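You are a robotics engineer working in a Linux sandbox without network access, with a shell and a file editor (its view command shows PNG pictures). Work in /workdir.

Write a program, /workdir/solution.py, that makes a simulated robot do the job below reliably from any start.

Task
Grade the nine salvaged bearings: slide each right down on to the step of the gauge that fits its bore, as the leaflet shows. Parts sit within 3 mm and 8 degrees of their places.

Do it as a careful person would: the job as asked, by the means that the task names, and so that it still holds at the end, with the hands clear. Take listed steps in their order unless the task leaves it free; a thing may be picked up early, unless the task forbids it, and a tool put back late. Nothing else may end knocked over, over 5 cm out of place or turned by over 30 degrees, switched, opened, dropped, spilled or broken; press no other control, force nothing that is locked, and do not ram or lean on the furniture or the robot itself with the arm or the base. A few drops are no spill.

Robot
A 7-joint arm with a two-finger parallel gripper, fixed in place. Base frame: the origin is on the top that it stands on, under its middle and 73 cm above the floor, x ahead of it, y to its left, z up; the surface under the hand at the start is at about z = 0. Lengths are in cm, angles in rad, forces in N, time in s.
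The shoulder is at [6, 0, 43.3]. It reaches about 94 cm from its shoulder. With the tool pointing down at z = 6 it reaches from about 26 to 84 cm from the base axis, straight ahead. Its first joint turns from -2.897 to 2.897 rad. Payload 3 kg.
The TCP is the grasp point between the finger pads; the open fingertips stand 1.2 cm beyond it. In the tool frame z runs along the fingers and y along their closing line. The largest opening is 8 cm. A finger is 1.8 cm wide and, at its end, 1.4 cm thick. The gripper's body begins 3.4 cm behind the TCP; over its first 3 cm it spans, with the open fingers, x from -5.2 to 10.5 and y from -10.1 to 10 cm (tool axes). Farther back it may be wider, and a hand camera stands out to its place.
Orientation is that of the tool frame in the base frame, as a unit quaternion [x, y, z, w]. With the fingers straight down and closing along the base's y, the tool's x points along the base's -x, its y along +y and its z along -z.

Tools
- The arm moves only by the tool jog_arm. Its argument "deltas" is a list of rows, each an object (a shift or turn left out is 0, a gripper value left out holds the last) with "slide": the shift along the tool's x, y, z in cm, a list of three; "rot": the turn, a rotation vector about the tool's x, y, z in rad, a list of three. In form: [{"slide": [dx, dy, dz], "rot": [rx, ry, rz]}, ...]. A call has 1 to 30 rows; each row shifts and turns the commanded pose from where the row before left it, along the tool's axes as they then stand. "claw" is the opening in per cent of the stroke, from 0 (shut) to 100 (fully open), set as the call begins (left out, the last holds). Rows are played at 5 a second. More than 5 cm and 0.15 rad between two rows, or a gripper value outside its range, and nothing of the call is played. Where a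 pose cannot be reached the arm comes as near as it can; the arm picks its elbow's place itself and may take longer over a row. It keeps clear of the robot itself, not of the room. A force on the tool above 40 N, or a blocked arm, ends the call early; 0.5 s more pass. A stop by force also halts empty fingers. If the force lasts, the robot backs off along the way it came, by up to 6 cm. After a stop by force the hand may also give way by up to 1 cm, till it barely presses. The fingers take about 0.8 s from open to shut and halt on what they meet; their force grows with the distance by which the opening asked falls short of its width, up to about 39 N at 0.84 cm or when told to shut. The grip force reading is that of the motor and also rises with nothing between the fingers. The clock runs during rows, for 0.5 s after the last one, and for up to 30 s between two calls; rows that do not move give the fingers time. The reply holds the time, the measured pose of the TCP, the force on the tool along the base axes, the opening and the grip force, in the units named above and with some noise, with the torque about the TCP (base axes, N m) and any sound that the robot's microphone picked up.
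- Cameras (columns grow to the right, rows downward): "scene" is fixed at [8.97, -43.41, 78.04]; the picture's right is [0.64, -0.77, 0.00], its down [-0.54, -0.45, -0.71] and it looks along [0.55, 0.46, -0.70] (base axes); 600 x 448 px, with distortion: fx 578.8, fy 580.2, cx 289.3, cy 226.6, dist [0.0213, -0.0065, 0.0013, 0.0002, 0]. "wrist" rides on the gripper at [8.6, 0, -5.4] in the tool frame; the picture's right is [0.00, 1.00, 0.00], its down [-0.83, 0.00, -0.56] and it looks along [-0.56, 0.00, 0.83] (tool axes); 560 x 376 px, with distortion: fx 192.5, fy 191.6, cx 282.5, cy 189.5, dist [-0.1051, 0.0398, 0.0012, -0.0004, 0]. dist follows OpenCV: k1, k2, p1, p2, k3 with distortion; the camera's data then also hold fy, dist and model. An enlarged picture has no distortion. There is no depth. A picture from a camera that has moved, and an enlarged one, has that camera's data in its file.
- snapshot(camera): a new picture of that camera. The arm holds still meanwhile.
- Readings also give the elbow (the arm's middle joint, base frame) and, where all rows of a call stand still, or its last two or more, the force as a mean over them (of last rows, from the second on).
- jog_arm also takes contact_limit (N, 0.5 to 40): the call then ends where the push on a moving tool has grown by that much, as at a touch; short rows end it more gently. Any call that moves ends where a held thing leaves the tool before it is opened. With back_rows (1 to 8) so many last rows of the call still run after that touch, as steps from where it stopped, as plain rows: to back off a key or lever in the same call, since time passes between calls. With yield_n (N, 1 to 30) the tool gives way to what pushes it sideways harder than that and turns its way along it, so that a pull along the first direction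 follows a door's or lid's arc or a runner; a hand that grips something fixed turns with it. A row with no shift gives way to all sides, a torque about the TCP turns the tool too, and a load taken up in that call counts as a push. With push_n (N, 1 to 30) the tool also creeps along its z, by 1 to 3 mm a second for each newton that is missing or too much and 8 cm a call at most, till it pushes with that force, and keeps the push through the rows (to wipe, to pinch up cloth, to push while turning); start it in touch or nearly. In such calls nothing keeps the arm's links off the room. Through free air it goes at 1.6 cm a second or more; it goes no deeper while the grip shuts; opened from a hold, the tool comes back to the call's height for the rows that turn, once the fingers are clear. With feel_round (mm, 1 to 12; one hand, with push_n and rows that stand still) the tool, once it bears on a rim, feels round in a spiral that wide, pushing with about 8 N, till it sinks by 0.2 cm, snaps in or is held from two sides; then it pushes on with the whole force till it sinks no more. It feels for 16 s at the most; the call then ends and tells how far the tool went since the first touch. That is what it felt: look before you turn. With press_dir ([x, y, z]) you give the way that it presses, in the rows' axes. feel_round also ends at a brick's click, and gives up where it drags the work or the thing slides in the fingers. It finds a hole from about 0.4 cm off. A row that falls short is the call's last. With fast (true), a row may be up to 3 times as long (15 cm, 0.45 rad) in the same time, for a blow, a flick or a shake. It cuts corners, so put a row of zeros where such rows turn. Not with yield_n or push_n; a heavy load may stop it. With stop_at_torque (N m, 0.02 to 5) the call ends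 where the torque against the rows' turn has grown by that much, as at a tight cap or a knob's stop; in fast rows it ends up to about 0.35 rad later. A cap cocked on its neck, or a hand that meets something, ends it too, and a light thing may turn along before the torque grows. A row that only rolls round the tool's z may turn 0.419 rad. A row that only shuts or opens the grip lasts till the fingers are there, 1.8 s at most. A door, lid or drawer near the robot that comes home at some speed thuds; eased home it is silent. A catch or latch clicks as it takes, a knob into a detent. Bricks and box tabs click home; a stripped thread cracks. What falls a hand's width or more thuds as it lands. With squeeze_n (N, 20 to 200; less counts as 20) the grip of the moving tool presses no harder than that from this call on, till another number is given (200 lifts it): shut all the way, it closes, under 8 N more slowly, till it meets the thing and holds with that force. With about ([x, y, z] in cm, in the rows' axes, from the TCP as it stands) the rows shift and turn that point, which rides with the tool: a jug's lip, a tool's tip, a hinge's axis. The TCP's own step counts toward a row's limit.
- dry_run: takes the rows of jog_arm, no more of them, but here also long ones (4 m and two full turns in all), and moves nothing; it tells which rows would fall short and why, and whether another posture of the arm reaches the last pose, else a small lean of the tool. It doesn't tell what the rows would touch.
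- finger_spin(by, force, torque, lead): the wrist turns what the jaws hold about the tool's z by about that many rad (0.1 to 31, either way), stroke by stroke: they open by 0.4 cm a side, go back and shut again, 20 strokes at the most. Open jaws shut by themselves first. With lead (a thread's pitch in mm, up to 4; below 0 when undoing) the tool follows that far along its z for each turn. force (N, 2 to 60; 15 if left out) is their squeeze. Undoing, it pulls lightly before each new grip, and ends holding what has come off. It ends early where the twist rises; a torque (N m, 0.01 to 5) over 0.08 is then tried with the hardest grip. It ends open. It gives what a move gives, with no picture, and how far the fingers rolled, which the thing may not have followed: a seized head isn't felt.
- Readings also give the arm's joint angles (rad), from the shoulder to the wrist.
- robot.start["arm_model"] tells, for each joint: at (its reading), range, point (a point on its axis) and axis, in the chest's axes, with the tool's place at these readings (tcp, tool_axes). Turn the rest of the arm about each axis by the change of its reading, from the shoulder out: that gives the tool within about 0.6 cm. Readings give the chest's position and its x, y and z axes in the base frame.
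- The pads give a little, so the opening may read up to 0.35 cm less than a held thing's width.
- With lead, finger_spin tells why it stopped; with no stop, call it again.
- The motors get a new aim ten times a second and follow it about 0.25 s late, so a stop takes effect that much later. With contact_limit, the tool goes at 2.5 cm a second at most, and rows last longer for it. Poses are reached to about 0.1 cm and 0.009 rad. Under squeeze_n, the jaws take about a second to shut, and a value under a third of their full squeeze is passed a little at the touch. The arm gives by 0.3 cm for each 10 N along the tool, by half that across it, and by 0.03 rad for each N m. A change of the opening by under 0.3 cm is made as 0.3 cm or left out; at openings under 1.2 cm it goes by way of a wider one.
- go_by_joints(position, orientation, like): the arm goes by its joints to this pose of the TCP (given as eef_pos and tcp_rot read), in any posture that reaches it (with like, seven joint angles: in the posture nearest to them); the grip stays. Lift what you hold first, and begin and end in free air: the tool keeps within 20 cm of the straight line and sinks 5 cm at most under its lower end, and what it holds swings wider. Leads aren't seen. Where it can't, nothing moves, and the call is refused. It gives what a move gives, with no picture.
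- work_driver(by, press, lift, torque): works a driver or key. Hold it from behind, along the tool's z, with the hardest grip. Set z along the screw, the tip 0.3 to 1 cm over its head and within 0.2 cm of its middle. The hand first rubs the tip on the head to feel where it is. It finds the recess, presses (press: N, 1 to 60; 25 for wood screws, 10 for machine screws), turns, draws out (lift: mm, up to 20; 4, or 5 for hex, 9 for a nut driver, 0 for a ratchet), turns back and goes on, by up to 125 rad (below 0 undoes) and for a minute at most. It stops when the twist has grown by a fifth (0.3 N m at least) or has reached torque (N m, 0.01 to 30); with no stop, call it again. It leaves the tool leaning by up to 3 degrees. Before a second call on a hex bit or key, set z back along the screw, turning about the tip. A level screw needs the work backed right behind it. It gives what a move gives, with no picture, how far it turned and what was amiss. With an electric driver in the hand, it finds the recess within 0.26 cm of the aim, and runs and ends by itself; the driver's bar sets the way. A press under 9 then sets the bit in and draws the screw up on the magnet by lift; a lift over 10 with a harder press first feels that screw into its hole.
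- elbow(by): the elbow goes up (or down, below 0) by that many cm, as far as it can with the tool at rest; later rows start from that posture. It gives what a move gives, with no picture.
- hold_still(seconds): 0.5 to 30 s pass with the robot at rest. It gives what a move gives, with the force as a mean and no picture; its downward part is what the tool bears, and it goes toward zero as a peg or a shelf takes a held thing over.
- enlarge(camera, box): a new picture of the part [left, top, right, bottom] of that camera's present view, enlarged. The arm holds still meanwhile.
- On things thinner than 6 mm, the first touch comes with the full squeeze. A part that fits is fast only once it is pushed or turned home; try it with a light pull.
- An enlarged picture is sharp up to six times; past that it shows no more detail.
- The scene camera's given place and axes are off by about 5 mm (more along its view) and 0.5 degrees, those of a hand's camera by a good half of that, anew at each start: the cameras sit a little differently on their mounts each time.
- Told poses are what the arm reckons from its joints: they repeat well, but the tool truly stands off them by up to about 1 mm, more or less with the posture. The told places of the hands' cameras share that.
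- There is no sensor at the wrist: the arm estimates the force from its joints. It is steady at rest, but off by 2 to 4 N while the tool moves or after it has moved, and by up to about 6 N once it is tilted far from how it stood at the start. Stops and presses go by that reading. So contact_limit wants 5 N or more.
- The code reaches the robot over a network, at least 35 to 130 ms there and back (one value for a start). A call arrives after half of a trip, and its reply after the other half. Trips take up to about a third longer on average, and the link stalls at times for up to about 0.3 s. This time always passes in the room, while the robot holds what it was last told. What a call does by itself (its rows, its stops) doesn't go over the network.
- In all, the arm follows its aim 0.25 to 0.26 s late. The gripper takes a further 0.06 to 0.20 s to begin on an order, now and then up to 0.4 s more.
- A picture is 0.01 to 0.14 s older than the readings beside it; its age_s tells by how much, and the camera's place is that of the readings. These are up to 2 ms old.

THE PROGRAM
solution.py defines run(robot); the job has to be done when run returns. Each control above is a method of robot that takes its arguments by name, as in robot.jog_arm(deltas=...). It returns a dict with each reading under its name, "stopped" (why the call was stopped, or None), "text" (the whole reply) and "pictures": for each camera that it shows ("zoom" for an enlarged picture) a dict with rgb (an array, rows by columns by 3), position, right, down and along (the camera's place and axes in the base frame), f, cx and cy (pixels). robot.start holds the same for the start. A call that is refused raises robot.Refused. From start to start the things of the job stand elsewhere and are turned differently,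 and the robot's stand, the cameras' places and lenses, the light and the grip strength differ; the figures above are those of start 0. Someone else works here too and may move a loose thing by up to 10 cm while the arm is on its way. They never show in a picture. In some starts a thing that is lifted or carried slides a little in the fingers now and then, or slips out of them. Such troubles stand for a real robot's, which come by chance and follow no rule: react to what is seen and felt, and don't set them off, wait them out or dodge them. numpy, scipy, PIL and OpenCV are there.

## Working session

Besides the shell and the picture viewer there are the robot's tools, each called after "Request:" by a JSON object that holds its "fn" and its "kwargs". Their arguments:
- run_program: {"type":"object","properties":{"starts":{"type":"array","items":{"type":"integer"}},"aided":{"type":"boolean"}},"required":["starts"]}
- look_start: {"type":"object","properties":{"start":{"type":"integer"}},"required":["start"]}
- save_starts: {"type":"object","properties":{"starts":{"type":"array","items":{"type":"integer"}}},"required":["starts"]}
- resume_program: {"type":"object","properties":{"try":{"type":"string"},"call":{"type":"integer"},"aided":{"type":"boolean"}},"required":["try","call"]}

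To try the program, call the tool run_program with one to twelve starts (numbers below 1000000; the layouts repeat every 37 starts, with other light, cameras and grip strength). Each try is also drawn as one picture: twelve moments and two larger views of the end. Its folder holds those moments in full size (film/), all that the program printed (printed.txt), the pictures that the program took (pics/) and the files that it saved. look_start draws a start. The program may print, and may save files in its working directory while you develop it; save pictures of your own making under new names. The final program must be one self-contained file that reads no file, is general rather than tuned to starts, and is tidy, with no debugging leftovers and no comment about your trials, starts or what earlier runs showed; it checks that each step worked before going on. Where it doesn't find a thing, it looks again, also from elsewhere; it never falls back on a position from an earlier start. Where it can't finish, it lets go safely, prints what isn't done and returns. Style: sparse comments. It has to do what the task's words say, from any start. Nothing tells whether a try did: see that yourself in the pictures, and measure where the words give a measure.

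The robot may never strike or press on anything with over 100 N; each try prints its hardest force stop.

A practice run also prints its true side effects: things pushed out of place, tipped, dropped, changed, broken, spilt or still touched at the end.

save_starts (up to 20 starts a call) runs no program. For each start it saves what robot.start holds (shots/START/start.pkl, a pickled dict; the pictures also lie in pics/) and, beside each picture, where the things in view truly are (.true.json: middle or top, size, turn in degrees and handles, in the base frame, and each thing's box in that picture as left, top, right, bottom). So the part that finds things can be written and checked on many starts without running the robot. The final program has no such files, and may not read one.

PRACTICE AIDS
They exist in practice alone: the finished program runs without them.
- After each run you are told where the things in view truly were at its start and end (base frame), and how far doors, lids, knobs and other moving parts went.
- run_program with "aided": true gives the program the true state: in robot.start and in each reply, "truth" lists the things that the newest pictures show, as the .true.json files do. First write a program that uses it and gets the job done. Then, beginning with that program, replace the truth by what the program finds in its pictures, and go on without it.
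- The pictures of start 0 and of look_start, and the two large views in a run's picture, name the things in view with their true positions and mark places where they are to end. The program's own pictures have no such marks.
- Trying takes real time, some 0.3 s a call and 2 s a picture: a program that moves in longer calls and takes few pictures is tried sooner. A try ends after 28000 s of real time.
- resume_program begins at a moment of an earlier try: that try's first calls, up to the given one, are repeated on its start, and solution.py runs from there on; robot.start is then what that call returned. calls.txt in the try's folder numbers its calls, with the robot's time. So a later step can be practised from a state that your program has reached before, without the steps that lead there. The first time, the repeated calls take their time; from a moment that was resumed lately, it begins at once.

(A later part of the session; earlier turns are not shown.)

Request:
{"fn": "run_program", "kwargs": {"starts": [244,245,246,247,248,250,262,263,264,265,268,282]}}

```text
start 244: the program ran to its end; ended at 385 s after 212 calls; force stops 0; side effects: none; picture: runs/072_start244/film.png
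truly, at the start (base frame, cm): large black bearing middle [80.1, 18.6, 1.9], turned -104.0 degrees; medium red bearing middle [88.4, 9.4, 1.8], turned -150.0 degrees; small blue bearing middle [42.1, -5.6, 1.2], turned -72.0 degrees; large red bearing middle [33.6, 4.3, 2.0], turned 120.0 degrees; medium blue bearing middle [39.5, 18.5, 1.8], turned 0.0 degrees; small black bearing middle [74.4, 8.2, 1.7], turned -67.0 degrees; large blue bearing middle [78.3, -1.7, 1.9], turned -9.0 degrees; medium black bearing middle [29.0, 18.7, 1.8], turned -30.0 degrees; small red bearing middle [40.5, 9.5, 1.6], turned 0.0 degrees; bearing gauge middle [58.0, 11.5, 5.3], turned 0.0 degrees; bearing board middle [58.0, 10.0, 0.6], turned 0.0 degrees; leaflet middle [52.0, 40.1, 13.3], turned 9.0 degrees
truly, at the end (base frame, cm): large black bearing middle [49.5, 11.9, 4.3], turned -149.0 degrees; medium red bearing middle [49.5, 12.0, 6.2], turned 45.0 degrees; small blue bearing middle [49.5, 12.0, 8.0], turned -120.0 degrees; large red bearing middle [58.0, 12.0, 4.4], turned -150.0 degrees; medium blue bearing middle [58.0, 12.0, 6.4], turned 15.0 degrees; small black bearing middle [58.0, 12.0, 8.2], turned -52.0 degrees; large blue bearing middle [66.5, 12.0, 4.3], turned -39.0 degrees; medium black bearing middle [66.5, 12.0, 6.3], turned -61.0 degrees; small red bearing middle [66.5, 12.0, 7.9], turned 0.0 degrees; bearing gauge middle [58.0, 11.5, 5.3], turned 0.0 degrees; bearing board middle [58.0, 10.0, 0.6], turned 0.0 degrees; leaflet middle [52.0, 40.1, 13.3], turned 9.0 degrees
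All nine bearings are seated.

start 245: the program ran to its end; ended at 447 s after 230 calls; force stops 0; side effects: none; picture: runs/072_start245/film.png
truly, at the start (base frame, cm): large black bearing middle [45.2, 63.6, 1.9], turned 45.0 degrees; medium red bearing middle [53.1, 66.8, 1.8], turned 88.0 degrees; small blue bearing middle [28.2, 24.4, 1.7], turned 121.0 degrees; large red bearing middle [18.9, 24.0, 2.0], turned -80.0 degrees; medium blue bearing middle [13.4, 38.8, 1.8], turned -159.0 degrees; small black bearing middle [58.4, 58.0, 1.7], turned -74.0 degrees; large blue bearing middle [64.2, 51.8, 1.9], turned -21.0 degrees; medium black bearing middle [10.5, 29.4, 1.8], turned 142.0 degrees; small red bearing middle [22.3, 32.2, 1.6], turned 131.0 degrees; bearing gauge middle [36.4, 45.6, 5.3], turned 45.0 degrees; bearing board middle [37.5, 44.6, 0.6], turned 45.0 degrees
truly, at the end (base frame, cm): large black bearing middle [30.0, 40.0, 4.3], turned -30.0 degrees; medium red bearing middle [30.0, 40.0, 6.2], turned -81.0 degrees; small blue bearing middle [30.0, 40.0, 8.0], turned 137.0 degrees; large red bearing middle [36.0, 46.0, 4.4], turned -69.0 degrees; medium blue bearing middle [36.0, 46.0, 6.4], turned -174.0 degrees; small black bearing middle [36.0, 46.0, 8.2], turned 121.0 degrees; large blue bearing middle [42.1, 52.0, 4.3], turned -82.0 degrees; medium black bearing middle [42.0, 52.0, 6.3], turned 156.0 degrees; small red bearing middle [42.0, 52.0, 7.9], turned 131.0 degrees; bearing gauge middle [36.4, 45.6, 5.3], turned 45.0 degrees; bearing board middle [37.5, 44.6, 0.6], turned 45.0 degrees; leaflet middle [21.5, 70.0, 13.3], turned 45.0 degrees
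medium red bearing: it slipped out of the fingers
All nine bearings are seated.

start 246: the program ran to its end; ended at 465 s after 235 calls; force stops 0; side effects: none; picture: runs/072_start246/film.png
truly, at the start (base frame, cm): large black bearing middle [59.5, 34.1, 1.9], turned -171.0 degrees; medium red bearing middle [71.0, 31.8, 1.8], turned -17.0 degrees; small blue bearing middle [45.9, -1.2, 1.7], turned 119.0 degrees; large red bearing middle [35.7, -3.7, 2.0], turned -92.0 degrees; medium blue bearing middle [32.5, 6.9, 1.8], turned 68.0 degrees; small black bearing middle [65.0, 28.3, 1.7], turned 45.0 degrees; large blue bearing middle [78.6, 20.7, 1.5], turned 55.0 degrees; medium black bearing middle [22.5, -1.4, 0.6], turned -137.0 degrees; small red bearing middle [39.6, 3.5, 1.6], turned 45.0 degrees; leaflet middle [31.2, 40.3, 13.3], turned 43.0 degrees; bearing gauge middle [50.6, 17.3, 5.3], turned 45.0 degrees
truly, at the end (base frame, cm): large black bearing middle [44.1, 11.7, 4.3], turned 82.0 degrees; medium red bearing middle [44.1, 11.7, 6.2], turned -122.0 degrees; small blue bearing middle [44.2, 11.7, 8.0], turned 135.0 degrees; large red bearing middle [50.2, 17.7, 4.4], turned -77.0 degrees; medium blue bearing middle [50.2, 17.7, 6.4], turned 82.0 degrees; small black bearing middle [50.2, 17.7, 8.2], turned 45.0 degrees; large blue bearing middle [56.2, 23.7, 4.3], turned -50.0 degrees; medium black bearing middle [56.2, 23.7, 6.3], turned -120.0 degrees; small red bearing middle [56.2, 23.7, 7.9], turned 120.0 degrees; bearing gauge middle [50.5, 17.3, 5.3], turned 45.0 degrees; bearing board middle [51.6, 16.3, 0.6], turned 45.0 degrees; leaflet middle [31.2, 40.3, 13.3], turned 43.0 degrees
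large black bearing: the fingers did not close on it
medium black bearing: it slipped out of the fingers
All nine bearings are seated.

start 247: the program ran to its end; ended at 463 s after 223 calls; force stops 0; side effects: none; picture: runs/072_start247/film.png
truly, at the start (base frame, cm): large black bearing middle [76.5, 20.9, 1.9], turned -161.0 degrees; medium red bearing middle [84.5, 9.5, 1.8], turned 0.0 degrees; small blue bearing middle [38.9, -3.1, 1.7], turned -99.0 degrees; large red bearing middle [35.7, 11.1, 2.0], turned -162.0 degrees; medium blue bearing middle [38.8, 20.8, 1.8], turned 33.0 degrees; small black bearing middle [76.6, 14.2, 1.7], turned 98.0 degrees; large blue bearing middle [82.1, -0.4, 1.9], turned -8.0 degrees; medium black bearing middle [27.9, 25.4, 1.3], turned -167.0 degrees; small red bearing middle [41.9, 12.2, 1.6], turned 28.0 degrees; bearing gauge middle [58.0, 11.5, 5.3], turned 0.0 degrees; bearing board middle [58.0, 10.0, 0.6], turned 0.0 degrees
truly, at the end (base frame, cm): large black bearing middle [49.5, 12.0, 4.3], turned 94.0 degrees; medium red bearing middle [49.5, 12.0, 6.2], turned -165.0 degrees; small blue bearing middle [49.5, 12.0, 8.0], turned -85.0 degrees; large red bearing middle [58.0, 12.0, 4.4], turned -42.0 degrees; medium blue bearing middle [58.0, 12.0, 6.4], turned 3.0 degrees; small black bearing middle [58.0, 12.0, 8.2], turned 23.0 degrees; large blue bearing middle [66.5, 12.0, 4.3], turned -69.0 degrees; medium black bearing middle [66.5, 12.0, 6.3], turned 134.0 degrees; small red bearing middle [66.5, 12.0, 7.9], turned -92.0 degrees; bearing gauge middle [58.0, 11.5, 5.3], turned 0.0 degrees; bearing board middle [58.0, 10.0, 0.6], turned 0.0 degrees; leaflet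 middle [55.5, 38.6, 13.3], turned -4.0 degrees
large black bearing: the fingers touched something
All nine bearings are seated.

start 248: the program ran to its end; ended at 386 s after 212 calls; force stops 0; side effects: none; picture: runs/072_start248/film.png
truly, at the start (base frame, cm): large black bearing middle [74.9, 6.7, 1.9], turned 91.0 degrees; medium red bearing middle [79.5, -0.5, 1.8], turned 0.0 degrees; small blue bearing middle [38.5, -15.5, 1.2], turned -115.0 degrees; large red bearing middle [27.0, 0.0, 2.0], turned 0.0 degrees; medium blue bearing middle [36.7, 12.2, 1.8], turned 126.0 degrees; small black bearing middle [71.8, -1.9, 1.7], turned 95.0 degrees; large blue bearing middle [72.0, -11.1, 1.9], turned 170.0 degrees; medium black bearing middle [23.1, 7.9, 1.8], turned 88.0 degrees; small red bearing middle [29.0, -6.7, 1.6], turned 34.0 degrees; bearing gauge middle [53.0, 1.5, 5.3], turned 0.0 degrees; bearing board middle [53.0, 0.0, 0.6], turned 0.0 degrees; leaflet middle [47.4, 30.8, 13.3], turned 1.0 degrees
truly, at the end (base frame, cm): large black bearing middle [44.5, 2.0, 4.3], turned 91.0 degrees; medium red bearing middle [44.5, 2.0, 6.2], turned -90.0 degrees; small blue bearing middle [44.5, 2.0, 8.0], turned -22.0 degrees; large red bearing middle [53.0, 2.0, 4.4], turned 18.0 degrees; medium blue bearing middle [53.0, 2.0, 6.4], turned 141.0 degrees; small black bearing middle [53.0, 2.0, 8.2], turned 94.0 degrees; large blue bearing middle [61.5, 2.0, 4.3], turned 107.0 degrees; medium black bearing middle [61.5, 2.0, 6.3], turned 57.0 degrees; small red bearing middle [61.5, 2.0, 7.9], turned 50.0 degrees; bearing gauge middle [53.0, 1.5, 5.3], turned 0.0 degrees; bearing board middle [53.0, 0.0, 0.6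], turned 0.0 degrees; leaflet middle [47.4, 30.8, 13.3], turned 1.0 degrees
All nine bearings are seated.

start 250: the program ran to its end; ended at 471 s after 255 calls; force stops 0; side effects: none; picture: runs/072_start250/film.png
truly, at the start (base frame, cm): large black bearing middle [82.0, 13.0, 1.9], turned 0.0 degrees; medium red bearing middle [89.8, 8.6, 1.8], turned 17.0 degrees; small blue bearing middle [47.2, -9.4, 1.7], turned 140.0 degrees; large red bearing middle [36.8, -0.4, 2.0], turned -10.0 degrees; medium blue bearing middle [39.4, 17.3, 1.8], turned -61.0 degrees; small black bearing middle [85.2, -1.7, 1.7], turned -89.0 degrees; large blue bearing middle [80.1, -8.9, 1.9], turned -125.0 degrees; medium black bearing middle [36.0, 11.2, 1.8], turned -105.0 degrees; small red bearing middle [47.6, 1.2, 1.6], turned 61.0 degrees
truly, at the end (base frame, cm): large black bearing middle [54.5, 7.0, 4.3], turned 150.0 degrees; medium red bearing middle [54.5, 7.0, 6.2], turned -148.0 degrees; small blue bearing middle [54.5, 7.0, 8.0], turned 155.0 degrees; large red bearing middle [63.0, 7.0, 4.4], turned 81.0 degrees; medium blue bearing middle [63.0, 7.0, 6.4], turned -31.0 degrees; small black bearing middle [63.0, 7.0, 8.2], turned 98.0 degrees; large blue bearing middle [71.5, 6.9, 4.3], turned -139.0 degrees; medium black bearing middle [71.5, 7.0, 6.3], turned -165.0 degrees; small red bearing middle [71.5, 7.0, 7.9], turned 76.0 degrees; bearing gauge middle [63.0, 6.5, 5.3], turned 0.0 degrees; bearing board middle [63.0, 5.0, 0.6], turned 0.0 degrees; leaflet middle [55.3, 34.8, 13.3], turned -8.0 degrees
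small black bearing: the fingers did not close on it
small black bearing: it slipped out of the fingers
All nine bearings are seated.

start 262: the program ran to its end; ended at 477 s after 228 calls; force stops 0; side effects: none; picture: runs/072_start262/film.png
truly, at the start (base frame, cm): large black bearing middle [43.3, 63.0, 1.9], turned -87.0 degrees; medium red bearing middle [54.4, 61.5, 1.8], turned 174.0 degrees; small blue bearing middle [22.5, 20.8, 1.7], turned -98.0 degrees; large red bearing middle [15.6, 22.6, 2.0], turned 45.0 degrees; medium blue bearing middle [18.0, 33.9, 1.8], turned 54.0 degrees; small black bearing middle [47.6, 50.2, 1.7], turned 137.0 degrees; large blue bearing middle [57.1, 44.9, 1.9], turned 112.0 degrees; medium black bearing middle [6.8, 24.4, 1.5], turned -19.0 degrees; small red bearing middle [21.9, 28.3, 1.6], turned 45.0 degrees
truly, at the end (base frame, cm): large black bearing middle [26.5, 36.4, 4.3], turned 93.0 degrees; medium red bearing middle [26.5, 36.4, 6.2], turned 8.0 degrees; small blue bearing middle [26.5, 36.4, 8.0], turned -83.0 degrees; large red bearing middle [32.5, 42.4, 4.4], turned 29.0 degrees; medium blue bearing middle [32.5, 42.4, 6.4], turned 53.0 degrees; small black bearing middle [32.5, 42.4, 8.2], turned 137.0 degrees; large blue bearing middle [38.5, 48.4, 4.3], turned 82.0 degrees; medium black bearing middle [38.5, 48.5, 6.3], turned -25.0 degrees; small red bearing middle [38.5, 48.4, 7.9], turned -1.0 degrees; bearing gauge middle [32.9, 42.1, 5.3], turned 45.0 degrees; bearing board middle [33.9, 41.0, 0.6], turned 45.0 degrees; leaflet middle [12.6, 62.5, 13.3], turned 55.0 degrees
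medium black bearing: it has to be laid flat first
All nine bearings are seated.

start 263: the program ran to its end; ended at 449 s after 239 calls; force stops 0; side effects: none; picture: runs/072_start263/film.png
truly, at the start (base frame, cm): large black bearing middle [72.7, 10.8, 1.9], turned -121.0 degrees; medium red bearing middle [77.8, 1.0, 1.8], turned -9.0 degrees; small blue bearing middle [36.4, -5.3, 1.7], turned 21.0 degrees; large red bearing middle [25.8, -0.5, 2.0], turned -10.0 degrees; medium blue bearing middle [37.2, 12.6, 1.8], turned -55.0 degrees; small black bearing middle [70.3, 0.2, 1.7], turned 27.0 degrees; large blue bearing middle [67.8, -15.0, 1.8], turned -29.0 degrees; medium black bearing middle [21.1, 8.9, 1.2], turned -90.0 degrees; small red bearing middle [35.7, 2.5, 1.6], turned -124.0 degrees; leaflet middle [62.3, 30.3, 13.3], turned 1.0 degrees; bearing gauge middle [53.0, 1.5, 5.3], turned 0.0 degrees; bearing board middle [53.0, 0.0, 0.6], turned 0.0 degrees
truly, at the end (base frame, cm): large black bearing middle [44.5, 2.0, 4.3], turned -150.0 degrees; medium red bearing middle [44.5, 2.0, 6.2], turned 65.0 degrees; small blue bearing middle [44.5, 2.0, 8.0], turned 21.0 degrees; large red bearing middle [53.0, 2.0, 4.4], turned 20.0 degrees; medium blue bearing middle [53.0, 2.0, 6.4], turned -100.0 degrees; small black bearing middle [53.0, 2.0, 8.2], turned 27.0 degrees; large blue bearing middle [61.5, 2.0, 4.3], turned -123.0 degrees; medium black bearing middle [61.5, 2.0, 6.3], turned -154.0 degrees; small red bearing middle [61.5, 2.0, 7.9], turned 130.0 degrees; bearing gauge middle [53.0, 1.5, 5.3], turned 0.0 degrees; bearing board middle [53.0, 0.0, 0.6], turned 0.0 degrees; leaflet middle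 [62.3, 30.3, 13.3], turned 1.0 degrees
medium black bearing: the fingers did not close on it
medium black bearing: it slipped out of the fingers
All nine bearings are seated.

start 264: the program ran to its end; ended at 433 s after 223 calls; force stops 0; side effects: none; picture: runs/072_start264/film.png
truly, at the start (base frame, cm): large black bearing middle [77.0, 15.4, 1.9], turned -4.0 degrees; medium red bearing middle [85.6, 2.1, 1.8], turned -56.0 degrees; small blue bearing middle [43.1, -8.5, 1.7], turned 26.0 degrees; large red bearing middle [36.1, -1.7, 2.0], turned -166.0 degrees; medium blue bearing middle [38.7, 17.9, 1.8], turned 80.0 degrees; small black bearing middle [79.4, 6.4, 1.7], turned 175.0 degrees; large blue bearing middle [74.0, -8.7, 1.9], turned 96.0 degrees; medium black bearing middle [31.1, 17.5, 1.8], turned -86.0 degrees; small red bearing middle [41.7, 8.0, 1.6], turned 2.0 degrees; bearing gauge middle [58.0, 6.5, 5.3], turned 0.0 degrees; bearing board middle [58.0, 5.0, 0.6], turned 0.0 degrees
truly, at the end (base frame, cm): large black bearing middle [49.5, 7.0, 4.3], turned -94.0 degrees; medium red bearing middle [49.5, 7.0, 6.2], turned 139.0 degrees; small blue bearing middle [49.5, 7.0, 8.0], turned 56.0 degrees; large red bearing middle [58.0, 7.0, 4.4], turned 148.0 degrees; medium blue bearing middle [58.0, 7.0, 6.4], turned 65.0 degrees; small black bearing middle [58.0, 7.0, 8.2], turned -95.0 degrees; large blue bearing middle [66.5, 6.9, 4.3], turned 135.0 degrees; medium black bearing middle [66.5, 7.0, 6.3], turned -116.0 degrees; small red bearing middle [66.5, 7.0, 7.9], turned -133.0 degrees; bearing gauge middle [58.0, 6.5, 5.3], turned 0.0 degrees; bearing board middle [58.0, 5.0, 0.6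], turned 0.0 degrees; leaflet middle [65.5, 35.2, 13.3], turned 7.0 degrees
large red bearing: the fingers did not close on it
All nine bearings are seated.

start 265: the program ran to its end; ended at 423 s after 222 calls; force stops 0; side effects: none; picture: runs/072_start265/film.png
truly, at the start (base frame, cm): large black bearing middle [67.2, -41.7, 1.9], turned -45.0 degrees; medium red bearing middle [71.9, -49.7, 1.8], turned 92.0 degrees; small blue bearing middle [25.7, -21.9, 1.7], turned -109.0 degrees; large red bearing middle [29.7, -15.6, 2.0], turned -45.0 degrees; medium blue bearing middle [41.0, -11.9, 1.8], turned -134.0 degrees; small black bearing middle [60.9, -48.3, 1.7], turned -66.0 degrees; large blue bearing middle [55.9, -58.5, 1.9], turned -166.0 degrees; medium black bearing middle [33.7, -6.9, 1.8], turned -145.0 degrees; small red bearing middle [36.6, -23.3, 1.6], turned -94.0 degrees; leaflet middle [73.5, -18.9, 13.3], turned -42.0 degrees; bearing gauge middle [49.1, -32.9, 5.3], turned -45.0 degrees
truly, at the end (base frame, cm): large black bearing middle [43.5, -26.5, 4.3], turned -75.0 degrees; medium red bearing middle [43.5, -26.5, 6.2], turned -73.0 degrees; small blue bearing middle [43.5, -26.5, 8.0], turned -94.0 degrees; large red bearing middle [49.5, -32.5, 4.4], turned 30.0 degrees; medium blue bearing middle [49.5, -32.6, 6.4], turned -134.0 degrees; small black bearing middle [49.5, -32.5, 8.2], turned 22.0 degrees; large blue bearing middle [55.5, -38.6, 4.3], turned 135.0 degrees; medium black bearing middle [55.5, -38.5, 6.3], turned -129.0 degrees; small red bearing middle [55.5, -38.5, 7.9], turned -79.0 degrees; bearing gauge middle [49.1, -32.9, 5.3], turned -45.0 degrees; bearing board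 middle [48.1, -33.9, 0.6], turned -45.0 degrees; leaflet middle [73.5, -18.9, 13.3], turned -42.0 degrees
All nine bearings are seated.

start 268: the program ran to its end; ended at 484 s after 247 calls; force stops 0; side effects: none; picture: runs/072_start268/film.png
truly, at the start (base frame, cm): large black bearing middle [53.3, -46.1, 1.9], turned 70.0 degrees; medium red bearing middle [49.1, -55.1, 1.8], turned 160.0 degrees; small blue bearing middle [13.4, -29.8, 1.7], turned -146.0 degrees; large red bearing middle [9.6, -21.4, 2.0], turned -176.0 degrees; medium blue bearing middle [24.5, -19.4, 1.8], turned -98.0 degrees; small black bearing middle [40.4, -51.8, 1.7], turned 95.0 degrees; large blue bearing middle [38.0, -63.8, 1.9], turned 116.0 degrees; medium black bearing middle [16.5, -11.6, 1.8], turned -9.0 degrees; small red bearing middle [19.0, -23.5, 1.6], turned -79.0 degrees; leaflet middle [52.3, -15.7, 13.3], turned -39.0 degrees; bearing gauge middle [31.5, -36.4, 5.3], turned -45.0 degrees; bearing board middle [30.4, -37.5, 0.6], turned -45.0 degrees
truly, at the end (base frame, cm): large black bearing middle [25.8, -30.0, 4.3], turned 34.0 degrees; medium red bearing middle [25.8, -30.0, 6.2], turned 100.0 degrees; small blue bearing middle [25.8, -30.0, 8.0], turned -161.0 degrees; large red bearing middle [31.9, -36.0, 4.4], turned 154.0 degrees; medium blue bearing middle [31.8, -36.0, 6.4], turned -113.0 degrees; small black bearing middle [31.8, -36.1, 8.2], turned 95.0 degrees; large blue bearing middle [37.8, -42.0, 4.3], turned -155.0 degrees; medium black bearing middle [37.9, -42.1, 6.3], turned -39.0 degrees; small red bearing middle [37.8, -42.1, 7.9], turned 11.0 degrees; bearing gauge middle [31.5, -36.4, 5.3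], turned -45.0 degrees; bearing board middle [30.4, -37.5, 0.6], turned -45.0 degrees; leaflet middle [52.3, -15.7, 13.3], turned -39.0 degrees
large black bearing: the fingers did not close on it
large blue bearing: it slipped out of the fingers
All nine bearings are seated.

start 282: the program ran to its end; ended at 450 s after 225 calls; force stops 0; side effects: none; picture: runs/072_start282/film.png
truly, at the start (base frame, cm): large black bearing middle [45.2, 63.6, 1.9], turned 45.0 degrees; medium red bearing middle [53.1, 66.8, 1.8], turned 88.0 degrees; small blue bearing middle [28.2, 24.4, 1.7], turned 121.0 degrees; large red bearing middle [18.9, 24.0, 2.0], turned -80.0 degrees; medium blue bearing middle [13.4, 38.8, 1.8], turned -159.0 degrees; small black bearing middle [58.4, 58.0, 1.7], turned -74.0 degrees; large blue bearing middle [64.2, 51.8, 1.9], turned -21.0 degrees; medium black bearing middle [10.5, 29.4, 1.8], turned 142.0 degrees; small red bearing middle [22.3, 32.2, 1.6], turned 131.0 degrees; leaflet middle [21.5, 70.0, 13.3], turned 45.0 degrees
truly, at the end (base frame, cm): large black bearing middle [30.0, 39.9, 4.3], turned -30.0 degrees; medium red bearing middle [30.0, 40.0, 6.2], turned -90.0 degrees; small blue bearing middle [30.1, 39.9, 8.0], turned 137.0 degrees; large red bearing middle [36.1, 46.0, 4.4], turned -66.0 degrees; medium blue bearing middle [36.0, 46.0, 6.4], turned -160.0 degrees; small black bearing middle [36.1, 46.0, 8.2], turned 120.0 degrees; large blue bearing middle [42.1, 52.0, 4.3], turned -81.0 degrees; medium black bearing middle [42.0, 52.0, 6.3], turned 156.0 degrees; small red bearing middle [42.1, 52.0, 7.9], turned 101.0 degrees; bearing gauge middle [36.4, 45.6, 5.3],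 turned 45.0 degrees; bearing board middle [37.5, 44.6, 0.6], turned 45.0 degrees; leaflet middle [21.5, 70.0, 13.3], turned 45.0 degrees
medium red bearing: the fingers did not close on it
All nine bearings are seated.
```

```bash
cd /workdir; cp solution.py dev/solution_clean_072.py; for d in runs/07[012]_*; do cmp -s $d/solution.py solution.py || echo "differs $d"; done; ls -d runs/07[012]_* | wc -l; cat runs/07[012]_*/printed.txt | sed 's/.*bearing: //' | sort | uniq -c; echo "tries with slips: $(grep -l slipped runs/07[012]_*/printed.txt | wc -l)"; grep -nE "open\(|pickle|truth|imwrite|\.save\(" solution.py
```

```text
25
     25 All nine bearings are seated.
      1 it has to be laid flat first
      1 it is not where it was seen
     16 it slipped out of the fingers
      7 the fingers did not close on it
      1 the fingers touched something
tries with slips: 11
```

View /workdir/runs/072_start282/film.png

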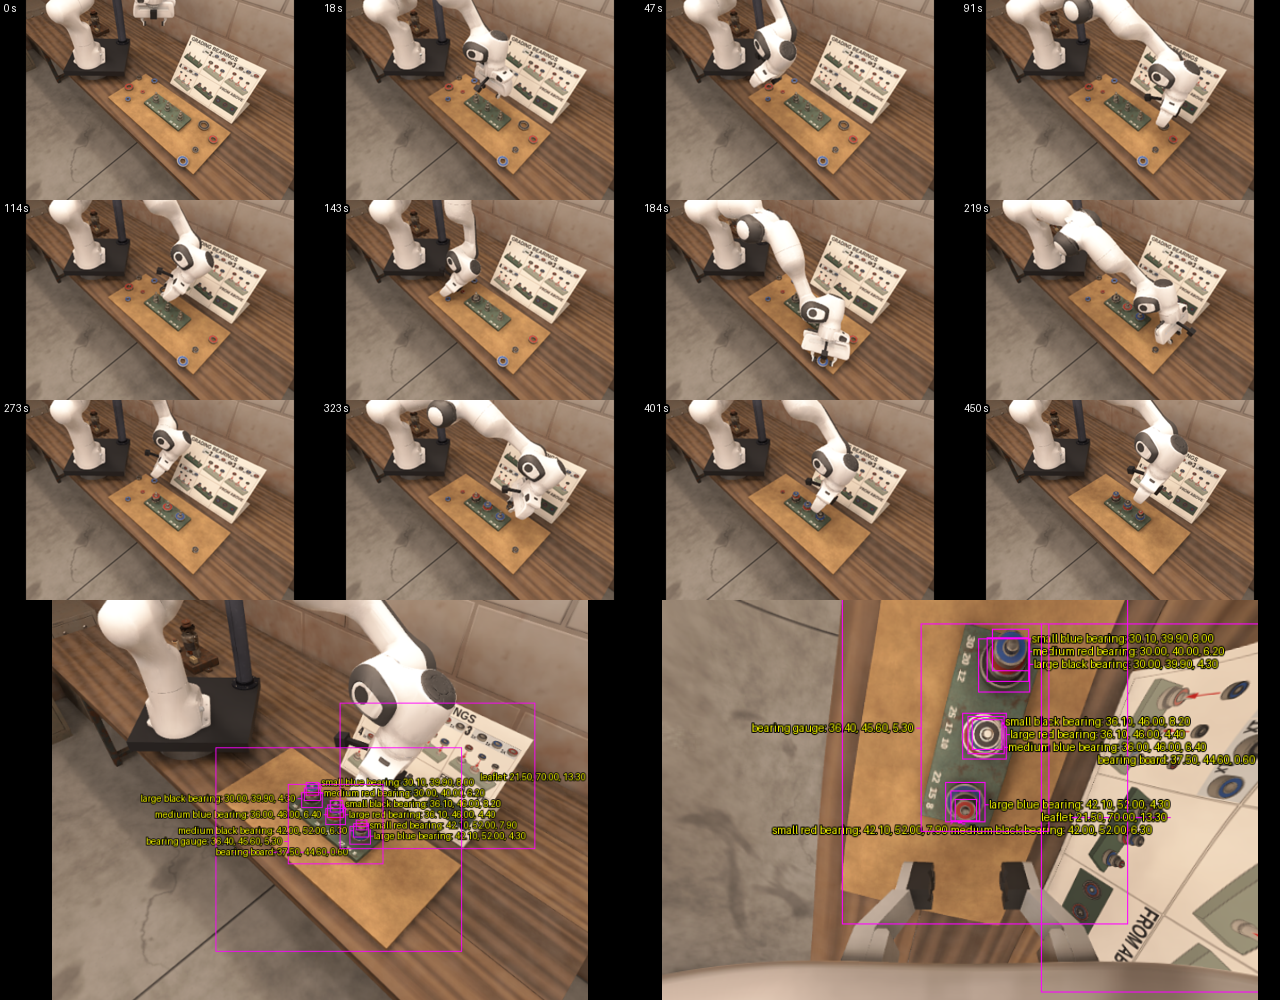

